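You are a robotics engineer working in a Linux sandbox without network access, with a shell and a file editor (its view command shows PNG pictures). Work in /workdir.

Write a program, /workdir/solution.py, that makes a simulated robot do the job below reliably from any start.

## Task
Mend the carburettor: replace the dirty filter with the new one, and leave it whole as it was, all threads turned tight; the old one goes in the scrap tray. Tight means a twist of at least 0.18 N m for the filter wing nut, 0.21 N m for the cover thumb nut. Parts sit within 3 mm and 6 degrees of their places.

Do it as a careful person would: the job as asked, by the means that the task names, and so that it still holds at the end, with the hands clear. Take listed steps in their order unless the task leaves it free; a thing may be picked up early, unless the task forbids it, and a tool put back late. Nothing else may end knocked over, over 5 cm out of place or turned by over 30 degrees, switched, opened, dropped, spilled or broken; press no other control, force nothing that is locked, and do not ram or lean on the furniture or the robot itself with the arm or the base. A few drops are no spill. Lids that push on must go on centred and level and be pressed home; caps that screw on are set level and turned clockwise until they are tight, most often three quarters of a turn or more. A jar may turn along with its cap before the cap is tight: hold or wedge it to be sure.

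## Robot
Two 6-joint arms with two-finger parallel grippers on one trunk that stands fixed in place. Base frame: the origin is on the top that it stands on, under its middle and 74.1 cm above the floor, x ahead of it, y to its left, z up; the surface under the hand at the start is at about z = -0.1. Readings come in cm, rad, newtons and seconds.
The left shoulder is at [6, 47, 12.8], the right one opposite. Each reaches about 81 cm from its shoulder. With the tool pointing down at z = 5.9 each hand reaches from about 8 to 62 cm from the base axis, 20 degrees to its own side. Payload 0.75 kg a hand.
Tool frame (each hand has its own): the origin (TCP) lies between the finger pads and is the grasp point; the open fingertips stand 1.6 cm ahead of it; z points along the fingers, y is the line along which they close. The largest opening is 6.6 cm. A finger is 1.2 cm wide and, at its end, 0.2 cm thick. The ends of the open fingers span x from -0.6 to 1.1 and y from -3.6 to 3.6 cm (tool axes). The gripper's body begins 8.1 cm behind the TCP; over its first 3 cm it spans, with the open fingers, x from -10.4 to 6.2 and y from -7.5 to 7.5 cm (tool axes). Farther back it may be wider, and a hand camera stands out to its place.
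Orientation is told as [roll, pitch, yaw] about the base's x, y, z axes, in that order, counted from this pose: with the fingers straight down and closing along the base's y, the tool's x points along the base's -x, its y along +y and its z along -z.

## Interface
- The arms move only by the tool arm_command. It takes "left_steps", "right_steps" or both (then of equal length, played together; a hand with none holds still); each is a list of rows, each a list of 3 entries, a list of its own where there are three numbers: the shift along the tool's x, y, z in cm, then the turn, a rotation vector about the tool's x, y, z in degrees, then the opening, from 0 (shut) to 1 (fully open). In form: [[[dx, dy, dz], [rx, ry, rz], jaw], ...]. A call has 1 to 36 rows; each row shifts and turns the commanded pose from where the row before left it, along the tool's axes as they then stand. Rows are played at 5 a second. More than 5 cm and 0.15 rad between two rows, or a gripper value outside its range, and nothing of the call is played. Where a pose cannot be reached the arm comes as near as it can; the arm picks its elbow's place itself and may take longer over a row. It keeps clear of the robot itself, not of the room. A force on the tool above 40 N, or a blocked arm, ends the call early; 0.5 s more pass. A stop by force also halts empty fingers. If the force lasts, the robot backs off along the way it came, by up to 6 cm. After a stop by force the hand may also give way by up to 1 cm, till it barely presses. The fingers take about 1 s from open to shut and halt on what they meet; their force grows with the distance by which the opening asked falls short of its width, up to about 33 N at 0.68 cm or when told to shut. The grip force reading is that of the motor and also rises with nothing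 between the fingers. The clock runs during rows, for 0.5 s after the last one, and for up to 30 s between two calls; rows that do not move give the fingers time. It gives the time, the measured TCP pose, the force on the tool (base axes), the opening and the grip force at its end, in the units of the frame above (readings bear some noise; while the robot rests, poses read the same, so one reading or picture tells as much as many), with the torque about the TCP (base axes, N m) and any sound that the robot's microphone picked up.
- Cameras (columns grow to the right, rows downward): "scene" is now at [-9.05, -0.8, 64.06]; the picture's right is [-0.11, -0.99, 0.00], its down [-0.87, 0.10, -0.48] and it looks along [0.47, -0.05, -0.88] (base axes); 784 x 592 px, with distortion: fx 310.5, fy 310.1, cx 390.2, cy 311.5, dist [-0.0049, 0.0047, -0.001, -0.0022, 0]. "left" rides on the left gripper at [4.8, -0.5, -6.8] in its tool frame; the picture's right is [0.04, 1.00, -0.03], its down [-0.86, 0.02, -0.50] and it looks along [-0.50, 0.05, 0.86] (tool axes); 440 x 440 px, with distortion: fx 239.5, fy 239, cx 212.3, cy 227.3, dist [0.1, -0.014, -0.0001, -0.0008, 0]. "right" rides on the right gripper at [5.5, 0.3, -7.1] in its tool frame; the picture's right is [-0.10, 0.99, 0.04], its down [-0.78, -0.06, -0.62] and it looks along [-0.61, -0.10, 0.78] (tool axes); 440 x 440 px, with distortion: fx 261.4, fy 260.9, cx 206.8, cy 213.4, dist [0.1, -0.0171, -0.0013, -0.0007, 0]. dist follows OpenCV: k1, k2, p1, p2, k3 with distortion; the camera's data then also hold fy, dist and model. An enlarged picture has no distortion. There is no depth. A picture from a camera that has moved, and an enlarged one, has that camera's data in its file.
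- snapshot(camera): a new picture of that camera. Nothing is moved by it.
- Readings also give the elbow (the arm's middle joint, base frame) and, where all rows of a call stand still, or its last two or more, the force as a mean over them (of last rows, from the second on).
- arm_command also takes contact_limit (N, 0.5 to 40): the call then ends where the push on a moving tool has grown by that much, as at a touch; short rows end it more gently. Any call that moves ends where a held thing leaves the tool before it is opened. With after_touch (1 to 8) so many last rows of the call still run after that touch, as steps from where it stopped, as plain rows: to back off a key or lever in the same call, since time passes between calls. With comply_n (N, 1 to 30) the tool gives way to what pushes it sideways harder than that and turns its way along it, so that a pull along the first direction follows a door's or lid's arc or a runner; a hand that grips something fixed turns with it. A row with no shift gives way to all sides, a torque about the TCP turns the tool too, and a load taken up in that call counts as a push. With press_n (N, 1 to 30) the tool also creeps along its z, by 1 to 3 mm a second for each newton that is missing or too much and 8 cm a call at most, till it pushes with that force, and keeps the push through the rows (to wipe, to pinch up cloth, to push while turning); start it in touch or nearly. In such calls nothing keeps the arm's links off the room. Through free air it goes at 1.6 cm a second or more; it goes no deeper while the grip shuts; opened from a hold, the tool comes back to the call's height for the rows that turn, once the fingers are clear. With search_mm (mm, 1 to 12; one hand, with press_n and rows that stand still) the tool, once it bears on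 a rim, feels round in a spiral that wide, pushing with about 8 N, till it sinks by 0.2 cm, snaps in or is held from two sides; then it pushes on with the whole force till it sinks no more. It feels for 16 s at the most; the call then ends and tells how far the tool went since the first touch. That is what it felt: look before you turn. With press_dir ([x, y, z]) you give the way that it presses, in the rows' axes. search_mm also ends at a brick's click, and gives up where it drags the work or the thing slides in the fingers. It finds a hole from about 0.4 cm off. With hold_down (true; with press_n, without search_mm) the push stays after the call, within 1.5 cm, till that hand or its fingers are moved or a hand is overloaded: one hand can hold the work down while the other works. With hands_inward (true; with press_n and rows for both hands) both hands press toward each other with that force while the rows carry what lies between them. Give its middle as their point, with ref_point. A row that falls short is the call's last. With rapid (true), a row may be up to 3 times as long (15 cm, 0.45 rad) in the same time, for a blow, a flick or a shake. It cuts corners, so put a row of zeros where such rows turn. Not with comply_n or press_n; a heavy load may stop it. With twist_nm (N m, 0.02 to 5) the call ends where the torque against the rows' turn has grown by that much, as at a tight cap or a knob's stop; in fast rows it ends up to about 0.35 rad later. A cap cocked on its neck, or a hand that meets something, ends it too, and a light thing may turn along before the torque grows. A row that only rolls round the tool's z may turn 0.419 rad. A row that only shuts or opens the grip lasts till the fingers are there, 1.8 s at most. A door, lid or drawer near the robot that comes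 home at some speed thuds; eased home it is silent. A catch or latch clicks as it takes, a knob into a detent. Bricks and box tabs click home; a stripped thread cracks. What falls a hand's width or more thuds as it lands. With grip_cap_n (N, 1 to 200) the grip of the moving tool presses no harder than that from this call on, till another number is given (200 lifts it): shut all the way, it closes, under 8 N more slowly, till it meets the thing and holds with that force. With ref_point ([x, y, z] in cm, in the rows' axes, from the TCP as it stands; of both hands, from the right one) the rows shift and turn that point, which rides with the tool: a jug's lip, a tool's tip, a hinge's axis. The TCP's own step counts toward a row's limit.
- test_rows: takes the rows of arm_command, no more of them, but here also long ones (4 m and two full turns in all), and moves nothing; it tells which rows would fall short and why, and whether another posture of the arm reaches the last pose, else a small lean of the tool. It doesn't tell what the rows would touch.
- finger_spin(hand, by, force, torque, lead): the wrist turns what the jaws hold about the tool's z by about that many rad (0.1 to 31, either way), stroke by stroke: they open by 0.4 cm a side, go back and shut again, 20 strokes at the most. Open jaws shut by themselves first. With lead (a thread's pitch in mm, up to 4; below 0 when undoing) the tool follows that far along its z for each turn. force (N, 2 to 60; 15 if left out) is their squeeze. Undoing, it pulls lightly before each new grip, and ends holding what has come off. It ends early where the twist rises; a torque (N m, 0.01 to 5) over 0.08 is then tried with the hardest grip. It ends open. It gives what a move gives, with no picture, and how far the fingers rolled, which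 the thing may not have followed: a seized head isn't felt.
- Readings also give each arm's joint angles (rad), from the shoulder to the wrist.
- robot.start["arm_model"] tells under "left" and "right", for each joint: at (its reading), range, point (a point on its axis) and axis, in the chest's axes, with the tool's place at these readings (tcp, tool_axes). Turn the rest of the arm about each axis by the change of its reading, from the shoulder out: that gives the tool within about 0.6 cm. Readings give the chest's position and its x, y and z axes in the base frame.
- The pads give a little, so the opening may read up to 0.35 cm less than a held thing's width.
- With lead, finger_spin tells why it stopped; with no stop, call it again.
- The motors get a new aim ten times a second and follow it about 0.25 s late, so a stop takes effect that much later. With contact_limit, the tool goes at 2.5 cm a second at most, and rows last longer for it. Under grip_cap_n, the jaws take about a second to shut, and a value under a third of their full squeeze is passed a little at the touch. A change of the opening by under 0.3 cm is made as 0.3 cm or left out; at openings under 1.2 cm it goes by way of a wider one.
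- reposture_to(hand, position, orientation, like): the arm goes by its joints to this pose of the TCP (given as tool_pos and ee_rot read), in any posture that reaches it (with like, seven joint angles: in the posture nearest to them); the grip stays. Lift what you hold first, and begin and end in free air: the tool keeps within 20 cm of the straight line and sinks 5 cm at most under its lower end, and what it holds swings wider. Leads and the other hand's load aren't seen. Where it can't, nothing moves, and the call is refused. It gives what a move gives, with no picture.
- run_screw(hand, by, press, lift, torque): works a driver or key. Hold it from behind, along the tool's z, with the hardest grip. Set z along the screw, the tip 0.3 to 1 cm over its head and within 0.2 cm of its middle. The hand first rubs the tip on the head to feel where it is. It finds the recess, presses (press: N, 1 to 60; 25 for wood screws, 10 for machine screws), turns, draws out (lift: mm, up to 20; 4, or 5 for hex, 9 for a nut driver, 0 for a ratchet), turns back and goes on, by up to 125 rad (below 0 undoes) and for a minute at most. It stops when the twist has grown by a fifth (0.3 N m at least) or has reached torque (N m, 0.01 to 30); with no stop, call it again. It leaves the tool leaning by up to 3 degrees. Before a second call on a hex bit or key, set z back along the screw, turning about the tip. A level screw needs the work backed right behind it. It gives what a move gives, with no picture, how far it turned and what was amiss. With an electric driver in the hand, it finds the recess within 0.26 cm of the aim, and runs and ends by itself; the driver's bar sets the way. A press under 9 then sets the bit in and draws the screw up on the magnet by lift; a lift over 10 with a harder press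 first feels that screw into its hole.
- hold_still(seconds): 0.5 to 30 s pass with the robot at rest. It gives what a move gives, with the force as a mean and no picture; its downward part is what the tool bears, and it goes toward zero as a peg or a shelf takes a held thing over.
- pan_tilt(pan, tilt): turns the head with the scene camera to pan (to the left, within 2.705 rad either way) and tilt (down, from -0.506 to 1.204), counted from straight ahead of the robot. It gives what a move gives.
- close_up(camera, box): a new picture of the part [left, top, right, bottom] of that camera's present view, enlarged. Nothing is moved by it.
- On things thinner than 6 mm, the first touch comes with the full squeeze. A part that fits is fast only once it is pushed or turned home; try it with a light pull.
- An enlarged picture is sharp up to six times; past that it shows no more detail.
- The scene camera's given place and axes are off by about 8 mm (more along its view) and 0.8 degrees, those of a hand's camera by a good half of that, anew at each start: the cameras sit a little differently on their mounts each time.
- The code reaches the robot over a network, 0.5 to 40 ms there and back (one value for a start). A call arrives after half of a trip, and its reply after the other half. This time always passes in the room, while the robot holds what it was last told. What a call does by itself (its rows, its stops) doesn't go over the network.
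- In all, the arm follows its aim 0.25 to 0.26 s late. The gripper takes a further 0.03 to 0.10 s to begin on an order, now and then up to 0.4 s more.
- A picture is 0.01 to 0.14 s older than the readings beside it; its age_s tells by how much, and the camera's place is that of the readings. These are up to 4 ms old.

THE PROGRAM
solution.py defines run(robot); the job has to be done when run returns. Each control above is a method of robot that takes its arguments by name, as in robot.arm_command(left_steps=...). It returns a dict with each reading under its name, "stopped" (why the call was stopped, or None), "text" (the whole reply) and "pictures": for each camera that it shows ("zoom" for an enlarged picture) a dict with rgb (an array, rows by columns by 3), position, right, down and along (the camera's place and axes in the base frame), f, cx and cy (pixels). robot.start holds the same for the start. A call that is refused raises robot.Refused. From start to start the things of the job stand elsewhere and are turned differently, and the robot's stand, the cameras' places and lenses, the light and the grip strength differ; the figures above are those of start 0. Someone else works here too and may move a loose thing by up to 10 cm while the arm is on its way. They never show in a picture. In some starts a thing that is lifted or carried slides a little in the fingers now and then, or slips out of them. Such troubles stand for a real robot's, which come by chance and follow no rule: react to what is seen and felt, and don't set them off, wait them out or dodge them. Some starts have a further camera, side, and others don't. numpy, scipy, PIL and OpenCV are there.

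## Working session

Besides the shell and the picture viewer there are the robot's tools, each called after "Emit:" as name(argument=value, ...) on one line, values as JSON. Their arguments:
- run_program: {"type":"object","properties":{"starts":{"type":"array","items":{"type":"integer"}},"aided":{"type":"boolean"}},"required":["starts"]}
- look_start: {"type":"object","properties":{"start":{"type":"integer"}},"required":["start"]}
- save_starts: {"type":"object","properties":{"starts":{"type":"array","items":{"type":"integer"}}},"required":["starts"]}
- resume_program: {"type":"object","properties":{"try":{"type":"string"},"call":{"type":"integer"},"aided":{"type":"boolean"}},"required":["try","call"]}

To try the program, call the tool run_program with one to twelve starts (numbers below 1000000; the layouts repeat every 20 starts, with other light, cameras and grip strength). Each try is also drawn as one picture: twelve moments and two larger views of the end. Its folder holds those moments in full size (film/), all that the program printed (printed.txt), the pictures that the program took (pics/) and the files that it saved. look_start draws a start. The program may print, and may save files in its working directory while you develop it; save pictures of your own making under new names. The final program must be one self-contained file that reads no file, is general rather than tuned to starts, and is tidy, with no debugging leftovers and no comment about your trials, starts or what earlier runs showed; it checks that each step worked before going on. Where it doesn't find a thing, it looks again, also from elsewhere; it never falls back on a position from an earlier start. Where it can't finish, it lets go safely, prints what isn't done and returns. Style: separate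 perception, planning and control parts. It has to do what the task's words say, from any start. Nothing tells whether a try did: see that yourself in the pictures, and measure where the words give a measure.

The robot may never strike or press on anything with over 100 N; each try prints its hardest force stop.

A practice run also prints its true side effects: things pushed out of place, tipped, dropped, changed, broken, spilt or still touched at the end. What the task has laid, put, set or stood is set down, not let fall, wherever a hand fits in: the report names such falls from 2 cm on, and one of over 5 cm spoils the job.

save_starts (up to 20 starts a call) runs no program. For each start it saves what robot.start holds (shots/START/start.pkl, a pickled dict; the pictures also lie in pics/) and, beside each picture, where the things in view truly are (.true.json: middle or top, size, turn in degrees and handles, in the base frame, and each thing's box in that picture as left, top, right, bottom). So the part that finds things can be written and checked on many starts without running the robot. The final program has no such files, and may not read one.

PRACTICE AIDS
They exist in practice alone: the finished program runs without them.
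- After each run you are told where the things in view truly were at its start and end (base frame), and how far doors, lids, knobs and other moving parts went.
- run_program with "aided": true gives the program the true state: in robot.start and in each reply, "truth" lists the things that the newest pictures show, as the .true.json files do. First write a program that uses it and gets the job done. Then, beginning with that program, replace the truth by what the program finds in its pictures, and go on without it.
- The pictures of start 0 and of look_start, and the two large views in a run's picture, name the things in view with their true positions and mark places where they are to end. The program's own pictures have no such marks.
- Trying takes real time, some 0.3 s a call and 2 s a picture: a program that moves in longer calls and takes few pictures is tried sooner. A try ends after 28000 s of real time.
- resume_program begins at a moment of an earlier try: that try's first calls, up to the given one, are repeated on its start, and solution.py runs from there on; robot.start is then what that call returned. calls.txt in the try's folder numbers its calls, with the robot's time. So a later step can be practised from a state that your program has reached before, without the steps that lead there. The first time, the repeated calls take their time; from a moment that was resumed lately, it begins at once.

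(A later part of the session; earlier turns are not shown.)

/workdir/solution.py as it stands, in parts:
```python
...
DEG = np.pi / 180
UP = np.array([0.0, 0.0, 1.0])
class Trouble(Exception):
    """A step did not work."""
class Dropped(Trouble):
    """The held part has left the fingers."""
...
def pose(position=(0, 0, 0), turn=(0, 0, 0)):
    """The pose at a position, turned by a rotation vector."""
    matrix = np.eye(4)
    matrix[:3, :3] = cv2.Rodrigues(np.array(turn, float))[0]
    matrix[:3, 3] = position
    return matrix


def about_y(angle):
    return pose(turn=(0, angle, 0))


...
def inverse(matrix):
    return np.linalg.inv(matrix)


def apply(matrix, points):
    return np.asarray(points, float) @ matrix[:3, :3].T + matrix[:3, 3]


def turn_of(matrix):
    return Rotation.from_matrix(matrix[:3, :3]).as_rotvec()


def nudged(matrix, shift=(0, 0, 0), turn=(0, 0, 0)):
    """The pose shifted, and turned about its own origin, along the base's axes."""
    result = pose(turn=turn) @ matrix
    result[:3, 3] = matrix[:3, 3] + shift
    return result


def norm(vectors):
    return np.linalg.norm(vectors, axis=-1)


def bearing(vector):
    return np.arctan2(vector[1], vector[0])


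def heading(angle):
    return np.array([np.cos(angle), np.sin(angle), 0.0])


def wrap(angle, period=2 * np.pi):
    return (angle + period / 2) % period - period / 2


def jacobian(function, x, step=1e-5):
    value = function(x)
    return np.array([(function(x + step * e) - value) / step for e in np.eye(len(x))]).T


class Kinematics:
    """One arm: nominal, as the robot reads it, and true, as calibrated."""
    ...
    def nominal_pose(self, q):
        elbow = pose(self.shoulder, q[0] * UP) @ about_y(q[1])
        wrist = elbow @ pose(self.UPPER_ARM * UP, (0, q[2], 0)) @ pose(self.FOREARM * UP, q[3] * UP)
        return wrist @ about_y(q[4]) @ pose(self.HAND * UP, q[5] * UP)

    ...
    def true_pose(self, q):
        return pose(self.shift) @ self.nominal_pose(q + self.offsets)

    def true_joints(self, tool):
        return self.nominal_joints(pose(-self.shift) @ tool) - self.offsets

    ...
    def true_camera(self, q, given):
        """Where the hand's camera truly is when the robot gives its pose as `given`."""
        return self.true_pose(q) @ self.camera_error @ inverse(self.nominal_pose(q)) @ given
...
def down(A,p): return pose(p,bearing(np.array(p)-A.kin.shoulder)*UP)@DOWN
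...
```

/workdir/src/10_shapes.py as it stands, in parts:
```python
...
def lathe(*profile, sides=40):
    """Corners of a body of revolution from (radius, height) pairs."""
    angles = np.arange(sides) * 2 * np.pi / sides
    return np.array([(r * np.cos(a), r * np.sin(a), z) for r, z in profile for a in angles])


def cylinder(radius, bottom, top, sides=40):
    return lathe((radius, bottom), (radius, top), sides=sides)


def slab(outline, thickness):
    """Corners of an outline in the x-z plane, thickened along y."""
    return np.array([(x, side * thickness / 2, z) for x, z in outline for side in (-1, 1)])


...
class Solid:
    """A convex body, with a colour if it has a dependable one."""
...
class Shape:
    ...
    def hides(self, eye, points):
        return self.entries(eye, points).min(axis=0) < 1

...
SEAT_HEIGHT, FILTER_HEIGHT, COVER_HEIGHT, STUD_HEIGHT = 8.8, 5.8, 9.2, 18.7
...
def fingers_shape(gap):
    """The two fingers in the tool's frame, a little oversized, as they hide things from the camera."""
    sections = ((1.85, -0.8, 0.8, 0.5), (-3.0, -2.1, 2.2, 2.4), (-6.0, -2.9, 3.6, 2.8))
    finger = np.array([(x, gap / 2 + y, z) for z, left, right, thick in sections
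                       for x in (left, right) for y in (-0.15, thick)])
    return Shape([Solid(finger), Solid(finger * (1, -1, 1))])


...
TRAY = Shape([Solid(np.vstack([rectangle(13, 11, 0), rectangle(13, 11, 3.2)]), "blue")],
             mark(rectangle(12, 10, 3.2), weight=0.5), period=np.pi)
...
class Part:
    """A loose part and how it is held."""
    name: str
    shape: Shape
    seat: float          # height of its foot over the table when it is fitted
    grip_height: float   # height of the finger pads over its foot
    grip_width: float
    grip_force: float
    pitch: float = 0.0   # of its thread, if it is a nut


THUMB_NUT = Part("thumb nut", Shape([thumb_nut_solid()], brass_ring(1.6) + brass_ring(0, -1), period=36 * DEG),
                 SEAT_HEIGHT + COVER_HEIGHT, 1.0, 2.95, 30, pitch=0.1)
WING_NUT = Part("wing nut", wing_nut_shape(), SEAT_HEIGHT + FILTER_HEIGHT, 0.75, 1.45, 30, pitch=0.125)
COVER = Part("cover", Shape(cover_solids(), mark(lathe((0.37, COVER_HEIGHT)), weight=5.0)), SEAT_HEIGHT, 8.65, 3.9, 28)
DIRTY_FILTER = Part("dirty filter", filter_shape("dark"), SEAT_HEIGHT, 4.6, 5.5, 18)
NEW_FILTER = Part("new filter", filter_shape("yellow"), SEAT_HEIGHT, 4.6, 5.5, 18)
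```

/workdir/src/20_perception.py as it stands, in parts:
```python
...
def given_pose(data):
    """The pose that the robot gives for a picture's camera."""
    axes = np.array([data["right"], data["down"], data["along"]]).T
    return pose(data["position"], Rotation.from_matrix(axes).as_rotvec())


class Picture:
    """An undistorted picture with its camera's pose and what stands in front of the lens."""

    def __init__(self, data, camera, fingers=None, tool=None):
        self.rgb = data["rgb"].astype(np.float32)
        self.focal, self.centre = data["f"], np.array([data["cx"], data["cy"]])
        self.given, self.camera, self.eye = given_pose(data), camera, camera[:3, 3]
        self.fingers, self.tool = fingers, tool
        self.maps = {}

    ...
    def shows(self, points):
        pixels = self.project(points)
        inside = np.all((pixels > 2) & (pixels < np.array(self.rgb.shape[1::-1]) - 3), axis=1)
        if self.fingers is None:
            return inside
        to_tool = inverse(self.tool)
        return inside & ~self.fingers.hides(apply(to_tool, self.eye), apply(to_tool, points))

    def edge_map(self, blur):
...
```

View /tmp/m.png

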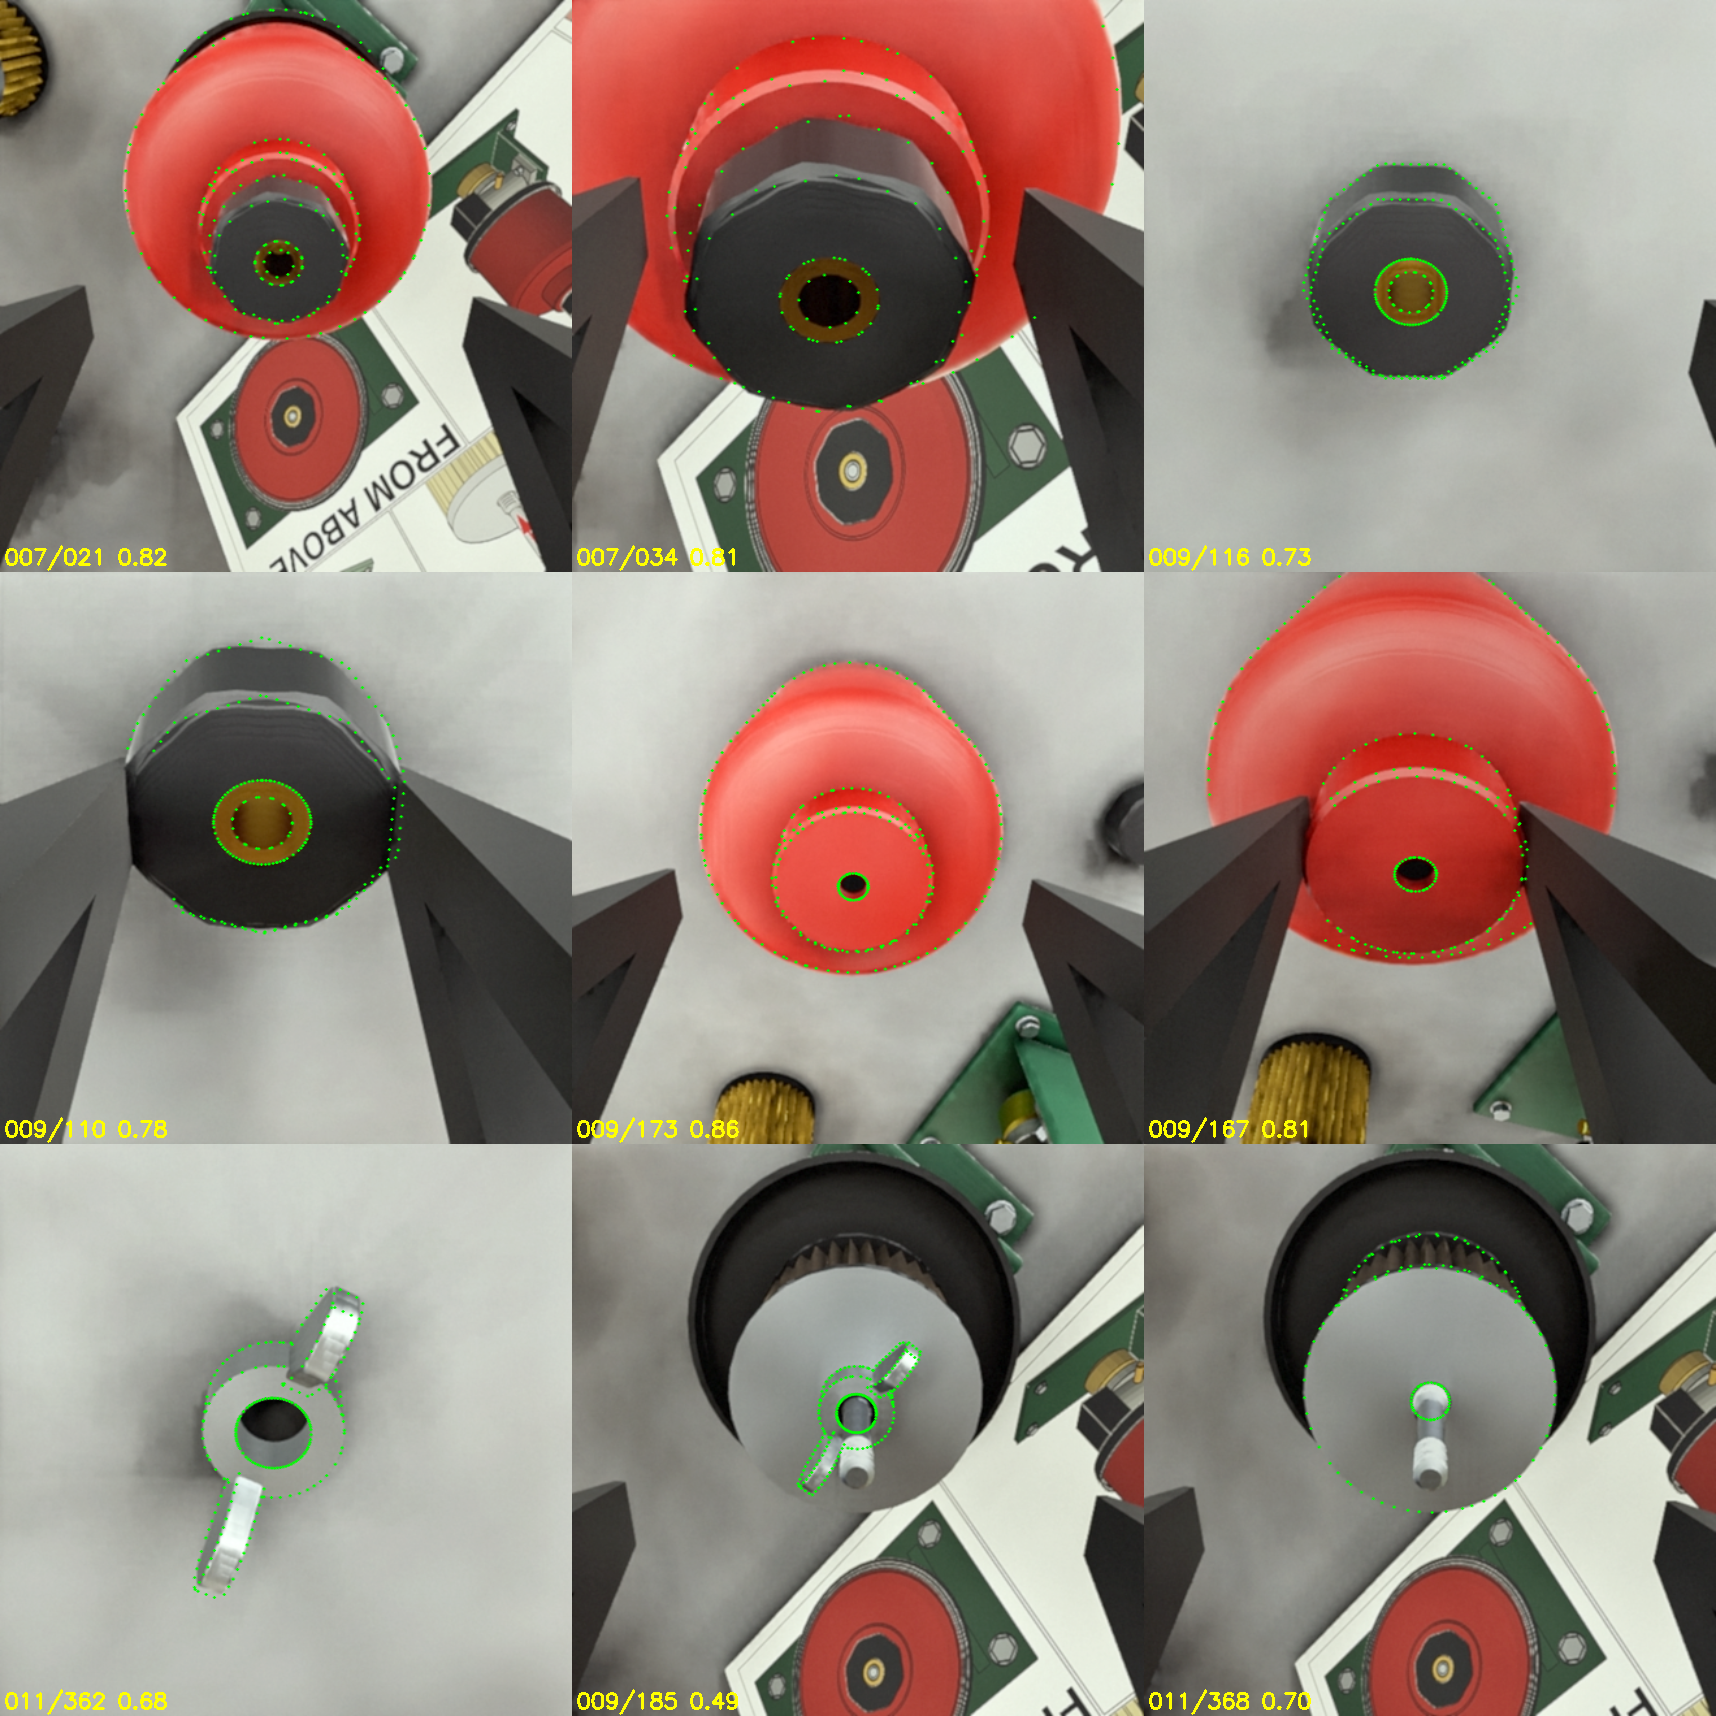

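```bash
cd /workdir && python - <<'E'
s=open('src/20_perception.py').read()
s=s.replace('''    def __init__(self, data, camera, fingers=None, tool=None):''','''    def __init__(self, data, camera, blockers=(), joints=None):''')
s=s.replace('''        self.fingers, self.tool = fingers, tool
''','''        self.blockers, self.joints = blockers, joints
''')
s=s.replace('''        inside = np.all((pixels > 2) & (pixels < np.array(self.rgb.shape[1::-1]) - 3), axis=1)
        if self.fingers is None:
            return inside
        to_tool = inverse(self.tool)
        return inside & ~self.fingers.hides(apply(to_tool, self.eye), apply(to_tool, points))
''','''        shown = np.all((pixels > 2) & (pixels < np.array(self.rgb.shape[1::-1]) - 3), axis=1)
        for shape, place in self.blockers:
            shown &= ~shape.hides(apply(inverse(place), self.eye), apply(inverse(place), points))
        return shown
''')
s+='''

class Camera:
    """Takes enlarged pictures of chosen spots."""

    def __init__(self, robot, name, data):
        self.robot, self.name = robot, name
        self.focal, self.centre = data["f"], np.array([data["cx"], data["cy"]])
        self.size = np.array(data["rgb"].shape[1::-1])

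    def close_up(self, camera, point, radius):
        local = apply(inverse(camera), point)
        depth = max(local[2], 1.0)
        half = np.clip(self.focal * radius * norm(local) / depth ** 2 / self.size[1], 1 / 12, 1 / 2) * self.size
        middle = np.clip(local[:2] / depth * self.focal + self.centre, half, self.size - half)
        box = [int(round(v)) for v in (*(middle - half), *(middle + half))]
        return self.robot.close_up(camera=self.name, box=box)["pictures"]["zoom"]


class SceneCamera(Camera):
    """The camera on the mast; `shift` brings what it sees into line with the arms."""

    def __init__(self, robot):
        super().__init__(robot, "scene", robot.start["pictures"]["scene"])
        self.given, self.shift = given_pose(robot.start["pictures"]["scene"]), np.zeros(3)

    def turn(self, pan, tilt):
        """Turn the head and take a picture of all that it sees."""
        self.robot.pan_tilt(pan=pan, tilt=tilt)
        return self.look(np.zeros(3), np.inf)

    def look(self, point, radius, blockers=()):
        data = self.close_up(pose(self.shift) @ self.given, point, radius)
        self.given = given_pose(data)
        return Picture(data, pose(self.shift) @ self.given, blockers)


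def calibrate(kinematics, mount, sightings):
    """Fit an arm's joint offsets and its camera's seat to sightings of one fixed, upright thing.

    Returns the thing's place and each sighting's median misfit in pixels.
    """
    spread = np.r_[np.array([1, 1, 4, 4, 3]) * DEG, [0.4] * 3, [0.6 * DEG] * 3, [3.0] * 3]
    first = sightings[0].place[:3, 3]
    yaws = [bearing(sighting.place[:, 0]) for sighting in sightings]

    def misfits(x):
        offsets, seat, lean, moved = np.split(x * spread, [5, 8, 11])
        kinematics.offsets = np.r_[0, offsets]
        kinematics.camera_error = mount @ pose(seat, lean) @ inverse(mount)
        return [s.misfit(pose(first + moved, yaw * UP), kinematics.true_camera(s.picture.joints, s.picture.given))
                for s, yaw in zip(sightings, yaws)]

    def residuals(x, softness):
        misfit = np.concatenate(misfits(x))
        return np.r_[0.5 * misfit / (1 + (misfit / softness) ** 2) ** 0.4, x]

    x = np.zeros(len(spread))
    for softness in (50.0, 1.0):
        x = least_squares(residuals, x, args=(softness,), max_nfev=20).x
    errors = [np.median(np.abs(misfit)) for misfit in misfits(x)]
    return pose(first + (x * spread)[11:], yaws[-1] * UP), errors
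'''
open('src/20_perception.py','w').write(s)
E
cat > src/30_planning.py <<'E'


# ======================================================================================
# Planning: clear hand poses, routes and parking places
# ======================================================================================

OPEN = 6.6            # the fingers' widest gap
PADS = 0.9            # how far ahead of the TCP the middle of a grip lies
ROLLS = np.arange(-160, 161, 20) * DEG
TILTS = np.arange(0, 41, 10) * DEG

MAST = [Solid(cylinder(4.7, -1, 10, sides=12)),
        Solid(np.vstack([lathe((2.4, 8), sides=12), lathe((2.4, 55), sides=12) + (-14, 0, 0)]))]
ARM_BASE = Solid(cylinder(9.0, -14, 4, sides=12))
EASEL = Solid(slab([(-0.5, 0), (14.5, 27), (20, 27), (20, 0)], 43))
BODY = [Solid(cylinder(9.0, 0, 1.2, sides=12)), Solid(cylinder(6.0, 0, 9.4, sides=12))]
STUD = Solid(cylinder(1.5, 0, STUD_HEIGHT, sides=12))


def hand_pose(position, yaw, tilt=0.0):
    """A pose with the fingers closing level; they point down, and by `tilt` along the yaw."""
    return pose(position, yaw * UP) @ about_y(np.pi - tilt)


def yaw_and_tilt(tool):
    yaw = bearing(tool[:, 1]) - np.pi / 2
    return yaw, np.arctan2(tool[:3, 2] @ heading(yaw), -tool[2, 2])


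def grip_pose(part, foot, yaw, tilt=0.0):
    """The hand's pose for holding an upright part that stands at `foot`."""
    return hand_pose(foot + part.grip_height * UP, yaw, tilt) @ pose(-PADS * UP)


def hover_pose(grip):
    """From here the hand looks at a part before it closes in."""
    return nudged(grip @ pose(-3 * UP), 2 * UP)


def hand_spheres(gap):
    """Spheres (x, y, z, radius) that fill the gripper, in the tool's frame."""
    sections = ((1.3, -0.35, 0.35, 0.3), (0, -0.6, 0.6, 0.45), (-2, -1.0, 1.0, 0.8), (-4, -1.3, 1.4, 1.1),
                (-6.3, -1.6, 2.1, 1.3))
    fingers = [(x, side * (gap / 2 + r), z, r) for z, left, right, r in sections
               for x in (left, right) for side in (-1, 1)]
    rail = [(x, y, -9.7, 1.8) for x in (-1, 1) for y in (-6, -3, 0, 3, 6)]
    cameras = [(5.3, 0, -7.2, 1.5), (3.2, 0, -8.5, 1.2), (-8, 0, -12.6, 3.2), (-4.5, 0, -12.5, 2.4)]
    return np.array(fingers + rail + cameras + [(0, 0, z, 4.0) for z in (-13.5, -17, -20.5)])


def bulk(shape):
    """Corners of a coarse prism round a part."""
    return cylinder(norm(shape.corners[:, :2]).max() * 1.03, 0, shape.height, sides=12)


@dataclass
class World:
    """What is known of the bench. A part that is held or lost has no place."""
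    carburettor: np.ndarray
    leaflet: np.ndarray
    tray: np.ndarray
    shoulders: list
    fitted: list = field(default_factory=lambda: [DIRTY_FILTER, WING_NUT, COVER, THUMB_NUT])
    places: dict = field(default_factory=dict)

    @property
    def axis(self):
        """Where the stud's axis meets the table."""
        return self.carburettor[:3, 3]

    def obstacles(self, ignore=()):
        """(solid, place) pairs of everything but the ignored parts, "stud" or "tray"."""
        found = [(solid, np.eye(4)) for solid in MAST] + [(ARM_BASE, pose(s)) for s in self.shoulders]
        found += [(EASEL, self.leaflet)] + [(solid, self.carburettor) for solid in BODY]
        if "stud" not in ignore:
            found.append((STUD, self.carburettor))
            found += [(BULKS[part], pose(self.axis + part.seat * UP)) for part in self.fitted]
        if "tray" not in ignore:
            found.append((TRAY.solids[0], self.tray))
        return found + [(BULKS[part], place) for part, place in self.places.items() if part not in ignore]


BULKS = {part: Solid(bulk(part.shape)) for part in (THUMB_NUT, COVER, WING_NUT, DIRTY_FILTER, NEW_FILTER)}


@dataclass
class Site:
    """Where a part is taken from or put: its foot, how far it must be lifted there, and what it meets."""
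    foot: np.ndarray
    lift: float = 3.0
    on: str = "table"


def stud_site(world, part):
    return Site(world.axis + part.seat * UP, STUD_HEIGHT + 1.2 - part.seat, "stud")


def tray_site(world):
    return Site(apply(world.tray, 0.4 * UP), 5.0, "tray")


class Planner:
    """Plans for one arm among fixed obstacles; `load` are points of what it holds, in the tool's frame."""

    def __init__(self, kinematics, obstacles, gap=OPEN, load=()):
        self.kinematics = kinematics
        self.planes = np.vstack([solid.planes @ inverse(place) for solid, place in obstacles])
        self.firsts = np.cumsum([0] + [len(solid.planes) for solid, _ in obstacles[:-1]])
        self.spheres = np.vstack([hand_spheres(gap)] + [(*point, 0.0) for point in load])

    def distances(self, points):
        heights = points @ self.planes[:, :3].T + self.planes[:, 3]
        return np.maximum.reduceat(heights, self.firsts, axis=1).min(axis=1)

    def clearance(self, tool):
        q = self.kinematics.true_joints(tool)
        forearm = heading(q[0]) * np.sin(q[1] + q[2]) + UP * np.cos(q[1] + q[2])
        arm = apply(tool, -Kinematics.HAND * UP) - np.outer((6, 12, 18), forearm)
        distances = self.distances(np.vstack([apply(tool, self.spheres[:, :3]), arm]))
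        return (distances - np.r_[self.spheres[:, 3], 4, 4, 3]).min()

    def outward(self, point):
        return bearing(point - self.kinematics.shoulder)

    def within_reach(self, tool, most_lean):
        """The pose, leant outward about the TCP no more than it takes to reach it; None if that fails."""
        sideways = heading(self.outward(tool[:3, 3]) - np.pi / 2)
        leant = (nudged(tool, turn=lean * sideways) for lean in np.arange(0, most_lean + 1e-6, DEG))
        return next(filter(self.kinematics.reaches, leant), None)

    def room(self, tools, most_lean=0.0):
        """The least clearance of these poses; minus infinity if one is out of reach."""
        least = np.inf
        for tool in tools:
            tool = self.within_reach(tool, most_lean)
            if tool is None:
                return -np.inf
            least = min(least, self.clearance(tool))
        return least

    def route(self, start, goal):
        """Poses along a clear way: up, round the shoulder (drawn in if need be), and down."""
        shoulder = self.kinematics.shoulder * (1, 1, 0)

        def polar(tool):
            yaw, tilt = yaw_and_tilt(tool)
            out = self.outward(tool[:3, 3])
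            return np.array([norm(tool[:2, 3] - shoulder[:2]), out, tool[2, 3], wrap(yaw - out), tilt])

        def follow(corners, margin):
            path = []
            for a, b in zip(corners, corners[1:]):
                change = b - a
                steps = max(norm(change[:3] * (1, max(a[0], b[0]), 1)) / 1.8, np.abs(change[3:]).max() / 0.11)
                for radius, out, height, roll, tilt in np.linspace(a, b, int(np.ceil(steps)) + 1)[1:]:
                    tool = hand_pose(shoulder + radius * heading(out) + height * UP, out + roll, tilt)
                    path.append(self.within_reach(tool, 25 * DEG))
                    if path[-1] is None or self.clearance(path[-1]) < margin:
                        return None
            return path

        first, last = polar(start), polar(goal)
        tightest = min(self.clearance(start), self.clearance(goal)) - 0.4
        ways = itertools.product((2.5, 1.2), (None, 36, 27), (0, 3, 6, 10, 15, 20, 25))
        for margin, drawn_in, rise in ways:
            tops = [np.r_[end[:2], max(first[2], last[2]) + rise, end[3:]] for end in (first, last)]
            inner = [np.r_[min(top[0], drawn_in), top[1:]] for top in tops] if drawn_in else []
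            path = follow([first, tops[0], *inner, tops[1], last], min(margin, tightest))
            if path is not None:
                return path
        raise Trouble("no clear way for the arm")

    def best_yaw(self, part, site, tilt, yaws=None):
        """The hand's yaw with the most room for taking or putting the part there, or None."""
        out = self.outward(site.foot)
        best, best_merit = None, -np.inf
        for yaw in out + ROLLS if yaws is None else yaws:
            grip = grip_pose(part, site.foot, yaw, tilt)
            room = self.room([nudged(grip, site.lift * UP), hover_pose(grip), grip], part.lean)
            merit = min(room, 3.5) - 0.4 * abs(wrap(yaw - out))
            if room > 0.7 and merit > best_merit:
                best, best_merit = yaw, merit
        return best

    def stroke(self, part, site):
        """The widest span of yaws through which the hand can turn a nut there."""
        yaws = self.outward(site.foot) + ROLLS
        clear = [self.room([grip_pose(part, site.foot, yaw)], part.lean) > 1.2 for yaw in yaws]
        runs = [[yaw for yaw, _ in run] for ok, run in itertools.groupby(zip(yaws, clear), lambda pair: pair[1]) if ok]
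        longest = max(runs, key=len, default=[0.0])
        if longest[-1] - longest[0] < np.pi - 1e-6:
            raise Trouble(f"no room to turn the {part.name}")
        return longest[0], longest[-1]

    def viewpoints(self, mount, point, count):
        """Hand poses, as unlike each other as can be, from which its camera sees the point."""
        tools = []
        spots = ((0, -1, 13), (0, -3, 17), (-5, -3, 16), (5, -3, 16), (0, 2, 24))
        for roll, tilt, spot in itertools.product(ROLLS[1::2], np.arange(-30, 46, 15) * DEG, spots):
            tool = hand_pose((0, 0, 0), self.outward(point) + roll, tilt)
            tool[:3, 3] = point - apply(tool @ mount, spot)
            if self.room([tool]) > 4.0 and abs(wrap(yaw_and_tilt(tool)[0] - self.outward(tool[:3, 3]))) < ROLLS[-1]:
                tools.append(tool)
        if not tools:
            return []
        joints = np.array([self.kinematics.true_joints(tool) for tool in tools]) * (3, 2, 1, 2, 2, 0.8)
        chosen = [norm(joints - np.median(joints, axis=0)).argmin()]
        while len(chosen) < min(count, len(tools)):
            chosen.append(norm(joints[:, None] - joints[chosen]).min(axis=1).argmax())
        return [tools[index] for index in chosen]


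def free_spots(world, part, planner, near):
    """Bare places on the table between the arms with room round them, the nearest first."""
    spots = np.array(list(itertools.product(np.arange(6, 41, 2.0), np.arange(-36, 37, 2.0), [world.axis[2]])))
    room = planner.distances(spots + 0.5 * UP) - part.shape.size / 2
    from_shoulders = norm(spots[:, None, :2] - np.array(world.shoulders)[:, :2]).min(axis=1)
    cost = norm(spots[:, :2] - near[:2]) + 3 * np.maximum(7.5 - room, 0)
    usable = (room > 3.5) & (from_shoulders > 23)
    return [Site(spot) for spot in spots[usable][cost[usable].argsort()]]


def carry_tilt(world, kinematics, part, sites, tilts=TILTS):
    """The least tilt of the hand with which the arm can serve all the sites, or None."""
    planners = [Planner(kinematics, world.obstacles((part, site.on))) for site in sites]
    return next((tilt for tilt in tilts if all(planner.best_yaw(part, site, tilt) is not None
                                               for planner, site in zip(planners, sites))), None)
E
cat > src/40_control.py <<'E'


# ======================================================================================
# Control: the moves of one arm
# ======================================================================================

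class Arm:
    """Drives one arm by its joints, leading each by its sag and its friction."""

    SLIDING_LEAD = np.array([5.0, 10.5, 8.5, 1.5, 1.5, 5.0]) * 1e-3
    NUDGING_LEAD = np.array([4.5, 8.5, 6.0, 0.0, 0.0, 3.5]) * 1e-3
    CLOSE_ENOUGH = np.array([5.0, 8.0, np.inf, np.inf, np.inf, 30.0]) * 1e-3
    TOUCH = 8.0   # N read when the hand bears on something

    def __init__(self, robot, name):
        self.robot, self.name = robot, name
        start = robot.start
        self.kinematics = Kinematics(np.add(start["arm_model"][name]["point"][1], start["chest position"]).round(1))
        self.read(start)
        self.camera = Camera(robot, name, start["pictures"][name])
        self.mount = inverse(self.kinematics.nominal_pose(self.joints)) @ given_pose(start["pictures"][name])
        self.aim, self.aim_known = self.joints + self.sag(self.joints), False
        self.jaw = 1.0
        self.part, self.hold = None, None   # the held part and its pose in the tool's frame

    # ---- readings

    def read(self, reply):
        def reading(key):
            return np.array(reply[f"{self.name}_{key}"], float)

        side, crank = (-1 if self.name == "left" else 1), Kinematics.ELBOW_CRANK
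        angles = reading("joint angles")[[0, 1, 3, 4, 5, 6]] * (side, 1, 1, side, 1, side) + (0, crank, -crank, 0, 0, 0)
        tool = pose(reading("tool_pos"), Rotation.from_euler("xyz", reading("ee_rot")).as_rotvec()) @ about_y(np.pi)

        def disagreement(q):
            difference = inverse(tool) @ self.kinematics.nominal_pose(q)
            return np.r_[q - angles, difference[:3, 3] / 25, turn_of(difference)]

        self.joints = angles - np.linalg.lstsq(jacobian(disagreement, angles), disagreement(angles), rcond=None)[0]
        self.force, self.twist, self.gap = reading("ft_force"), reading("moment")[2], float(reading("finger_gap"))

    @property
    def tool(self):
        return self.kinematics.true_pose(self.joints)

    @property
    def height(self):
        return self.tool[2, 3]

    def look(self, point, radius, blockers=()):
        data = self.camera.close_up(self.tool @ self.kinematics.camera_error @ self.mount, point, radius)
        camera = self.kinematics.true_camera(self.joints, given_pose(data))
        return Picture(data, camera, [(fingers_shape(self.gap), self.tool), *blockers], self.joints)

    # ---- aims

    @staticmethod
    def sag(q):
        upper, fore = np.sin(q[1]), np.sin(q[1] + q[2])
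        return np.array([0, -13 * upper - 10 * fore, -12.3 * fore, 0, 0, 0]) * 1e-3

    @property
    def lead(self):
        return self.aim - self.sag(self.joints) - self.joints

    def play(self, aims, expected=None, **options):
        """Send aims for the joints as rows. True if they were stopped for the expected reason."""
        for first in range(0, len(aims), 36):
            rows = []
            for aim in aims[first:first + 36]:
                step = inverse(self.kinematics.nominal_pose(self.aim)) @ self.kinematics.nominal_pose(aim)
                rows.append([step[:3, 3].round(5).tolist(), (turn_of(step) / DEG).round(5).tolist(), self.jaw])
                self.aim = aim
            reply = self.robot.arm_command(**{f"{self.name}_steps": rows}, **options)
            self.read(reply)
            stop = reply["stopped"]
            if stop:
                self.aim, self.aim_known = self.joints + self.sag(self.joints), False
            if self.part and (self.gap < 0.15 or "left the tool" in (stop or "")):
                part, self.part = self.part, None
                raise Dropped(f"the {part.name} slipped from the fingers")
            if stop and not (expected and expected in stop):
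                raise Trouble(stop)
            if stop:
                return True
        return False

    def anchor(self):
        """In free air, give the robot an absolute aim, so that the relative rows count from a known one."""
        aim = np.clip(self.aim, Kinematics.LOWEST, Kinematics.HIGHEST)
        target = self.kinematics.nominal_pose(aim) @ about_y(np.pi)
        self.read(self.robot.reposture_to(hand=self.name, position=target[:3, 3].tolist(),
                                          orientation=Rotation.from_matrix(target[:3, :3]).as_euler("xyz").tolist()))
        self.aim, self.aim_known = aim, True

    def relax(self):
        self.play([self.joints + self.sag(self.joints)])

    # ---- moves

    def follow(self, path):
        lead, last, aims = self.lead, self.joints, []
        for tool in path:
            goal = self.kinematics.true_joints(tool)
            step = inverse(self.kinematics.true_pose(last)) @ tool
            for q in np.linspace(last, goal, 2 + int(max(norm(step[:3, 3]) / 2.5, norm(turn_of(step)) / 0.1)))[1:]:
                lead = np.clip(lead + 4 * (q - last), -self.SLIDING_LEAD, self.SLIDING_LEAD)
                aims.append(q + self.sag(q) + lead)
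                last = q
        self.play(aims)

    def glide(self, goal, step=0.7):
        start = self.tool
        change = inverse(start) @ goal
        shares = np.linspace(0, 1, 2 + int(norm(change[:3, 3]) / step))[1:]
        self.follow([start @ pose(change[:3, 3] * share, turn_of(change) * share) for share in shares])

    def settle(self, goal, across=0.1, upward=0.2, point=(0, 0, PADS)):
        """Nudge the joints until this point of the tool is where the goal has it.

        With `upward` None only the wrist is used, so that a downward push is kept.
        """
        target, joints = apply(goal, point), self.kinematics.true_joints(goal)
        for attempt in range(16):
            error = target - apply(self.tool, point)
            lenience = 1 + 0.06 * attempt
            if norm(error[:2]) < across * lenience and (upward is None or abs(error[2]) < upward * lenience):
                return
            slope = jacobian(lambda q: apply(self.kinematics.true_pose(q), point), self.joints)
            change, lead = np.zeros(6), self.lead
            if upward is not None:
                change = np.where(np.abs(joints - self.joints) > self.CLOSE_ENOUGH, joints - self.joints, 0)
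                rise = (error - slope @ change)[2]
                change[2] = rise / slope[2, 2] if abs(rise) > upward else 0
                lead[:3] *= np.where(change[:3] == 0, 0.7, 1)
            wrist = np.linalg.lstsq(slope[:2, 3:5], (error - slope @ change)[:2], rcond=None)[0]
            change[3:5] = np.where(np.abs(wrist) * Kinematics.HAND > 0.6 * across, np.clip(wrist, -0.03, 0.03), 0)
            way = np.sign(change)
            lead = np.where(way == 0, lead, way * np.maximum(way * lead - 0.4 * np.abs(change), self.NUDGING_LEAD))
            self.play([self.joints + self.sag(self.joints) + change + np.clip(lead, -0.03, 0.03)])
            if norm(self.force) > 22:
                return

    def lower(self, goal, across=np.inf, point=(0, 0, PADS)):
        """Step straight down toward the goal. True if the hand comes to bear on something."""
        height = self.height
        while height > goal[2, 3]:
            height -= 0.2
            self.glide(nudged(goal, (height - goal[2, 3]) * UP))
            self.settle(goal, across, None, point)
            if self.force[2] > self.TOUCH and self.height - height > 0.15:
                return True
        return False

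    def roll(self, angle, step=20 * DEG, **options):
        """Turn the hand about its own axis, clockwise from above. True if a twist stopped it."""
        turns = np.linspace(0, angle, 1 + int(np.ceil(abs(angle) / step)))[1:]
        return self.play([self.aim + (0, 0, 0, 0, 0, turn) for turn in turns], "torque", **options)

    # ---- fingers

    def open(self, gap=OPEN):
        self.part, self.jaw = None, min(gap / OPEN, 1.0)
        self.play([self.aim])

    def shut(self, force):
        self.jaw = 0.0
        self.play([self.aim], grip_cap_n=force)
E
python - <<'E'
s=open('/workdir/src/10_shapes.py').read()
s=s.replace('''    pitch: float = 0.0   # of its thread, if it is a nut
''','''    pitch: float = 0.0   # of its thread, if it is a nut

    @property
    def lean(self):
        """How far it may lean on the stud."""
        return 5 * DEG if self.pitch else 0.0
''')
open('/workdir/src/10_shapes.py','w').write(s)
E
cat > /tmp/exp.py <<'E'

import pickle
np.set_printoptions(precision=2,suppress=True,linewidth=200)
LOG=open('log.txt','w')
def log(*a): print(*a,file=LOG,flush=True)
def run(robot):
    arms=[Arm(robot,n) for n in ('left','right')]
    for a in arms:
        a.anchor(); log(a.lead*1e3)
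        P=Planner(a.kinematics,[(s,np.eye(4)) for s in MAST])
        a.follow(P.route(a.tool,hand_pose(a.kinematics.shoulder+(24,0,18),0)))
    sc=SceneCamera(robot); wide=sc.turn(0,1.1); near=sc.look(np.array([20,-3,0]),33)
    r=robot.hold_still(seconds=.5); T={t['name']:t for t in r['truth'] if 'centre' in t}
    D=dict(wide=wide,near=near,truth=T,views={})
    l=T['leaflet']; a=(l['yaw']+90)*DEG; z=l['foot_top_z'][0]
    c=np.r_[T['filter cover']['centre'][:2],z]
    W=World(pose(c),pose(np.r_[l['centre'][:2],z]-9.65*heading(a),a*UP),pose(np.r_[T['scrap tray']['centre'][:2],z]),[a.kinematics.shoulder for a in arms])
    for a in arms:
        P=Planner(a.kinematics,W.obstacles()); V=[]
        for t in P.viewpoints(a.mount,c+17*UP,9 if a.name=='left' else 5):
            a.follow(P.route(a.tool,t)); log(a.name,a.joints,(t-a.tool)[:3,3],a.lead*1e3,a.force)
            V.append(a.look(c+16*UP,7.5))
        D['views'][a.name]=(a.mount,a.kinematics.shoulder,V)
        a.follow(P.route(a.tool,hand_pose(a.kinematics.shoulder+(24,0,18),0)))
    def raw(p): return dict(rgb=p.rgb.astype(np.uint8),f=p.focal,cx=p.centre[0],cy=p.centre[1],position=p.given[:3,3],right=p.given[:3,0],down=p.given[:3,1],along=p.given[:3,2],q=p.joints)
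    D['wide']=raw(wide);D['near']=raw(near);D['views']={k:(m,s,[raw(p) for p in V]) for k,(m,s,V) in D['views'].items()}
    pickle.dump(D,open('data.pkl','wb'))
E
cat src/*.py /tmp/exp.py > solution.py
```

```text
(no output)
```

Emit:
run_program(starts=[0,8,12], aided=true)

```text
start 0: the program crashed; ended at 16 s after 8 calls; force stops 0; side effects: none; picture: runs/020_start0/film.png
truly, at the start (base frame, cm): new filter middle [17.5, 2.0, 2.8], turned 49.0 degrees; filter cover middle [30.7, 7.7, 13.3], turned -93.0 degrees; cover thumb nut middle [30.7, 7.7, 18.8], turned 178.0 degrees; scrap tray top [23.3, -22.6, 0.3], turned -91.0 degrees; leaflet middle [47.5, 7.2, 13.2], turned -96.0 degrees; scrap tray middle [23.3, -22.6, 1.5], turned -91.0 degrees
truly, at the end (base frame, cm): new filter middle [17.5, 2.0, 2.8], turned 49.0 degrees; filter cover middle [30.7, 7.7, 13.3], turned -93.0 degrees; cover thumb nut middle [30.7, 7.7, 18.8], turned 178.0 degrees; scrap tray top [23.3, -22.6, 0.3], turned -91.0 degrees; scrap tray middle [23.3, -22.6, 1.5], turned -91.0 degrees
Traceback (most recent call last):
  File "solution.py", line 952, in run
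    l=T['leaflet']; a=(l['yaw']+90)*DEG; z=l['foot_top_z'][0]
      ~^^^^^^^^^^^
KeyError: 'leaflet'

start 8: the program crashed; ended at 8 s after 8 calls; force stops 0; side effects: none; picture: runs/020_start8/film.png
truly, at the start (base frame, cm): new filter middle [37.3, -25.4, 2.6], turned -153.0 degrees; filter cover middle [29.7, -1.1, 13.1], turned -96.0 degrees; cover thumb nut middle [29.7, -1.1, 18.6], turned -146.0 degrees; scrap tray top [18.4, -30.8, 0.1], turned -106.0 degrees; scrap tray middle [18.4, -30.8, 1.3], turned -106.0 degrees
truly, at the end (base frame, cm): new filter middle [37.3, -25.4, 2.6], turned -153.0 degrees; filter cover middle [29.7, -1.1, 13.1], turned -96.0 degrees; cover thumb nut middle [29.7, -1.1, 18.6], turned -146.0 degrees; scrap tray top [18.4, -30.8, 0.1], turned -106.0 degrees; scrap tray middle [18.4, -30.8, 1.3], turned -106.0 degrees
Traceback (most recent call last):
  File "solution.py", line 952, in run
    l=T['leaflet']; a=(l['yaw']+90)*DEG; z=l['foot_top_z'][0]
      ~^^^^^^^^^^^
KeyError: 'leaflet'

start 12: the program crashed; ended at 16 s after 8 calls; force stops 0; side effects: none; picture: runs/020_start12/film.png
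truly, at the start (base frame, cm): new filter middle [3.0, 13.8, 2.3], turned -144.0 degrees; filter cover middle [11.5, 5.3, 12.8], turned -90.0 degrees; cover thumb nut middle [11.5, 5.3, 18.3], turned 54.0 degrees; scrap tray top [3.7, -25.0, -0.2], turned -90.0 degrees; leaflet middle [37.9, 4.6, 12.6], turned -90.0 degrees; scrap tray middle [3.7, -25.0, 1.0], turned -90.0 degrees
truly, at the end (base frame, cm): new filter middle [3.0, 13.8, 2.3], turned -144.0 degrees; filter cover middle [11.5, 5.3, 12.8], turned -90.0 degrees; cover thumb nut middle [11.5, 5.3, 18.3], turned 54.0 degrees; scrap tray top [3.7, -25.0, -0.2], turned -90.0 degrees
Traceback (most recent call last):
  File "solution.py", line 952, in run
    l=T['leaflet']; a=(l['yaw']+90)*DEG; z=l['foot_top_z'][0]
      ~^^^^^^^^^^^
KeyError: 'leaflet'
```

```bash
cd /workdir; cat runs/020_start0/log.txt runs/020_start12/log.txt
```

```text
[ 0.05  1.04 -5.96 -0.36  5.34 -0.02]
[-0.25  0.04 -0.37  0.04  3.76  0.87]
[ 0.08  0.03  0.22 -1.02  1.51 -0.19]
[-0.1  -0.18 -0.3  -0.61  4.74 -0.22]
```

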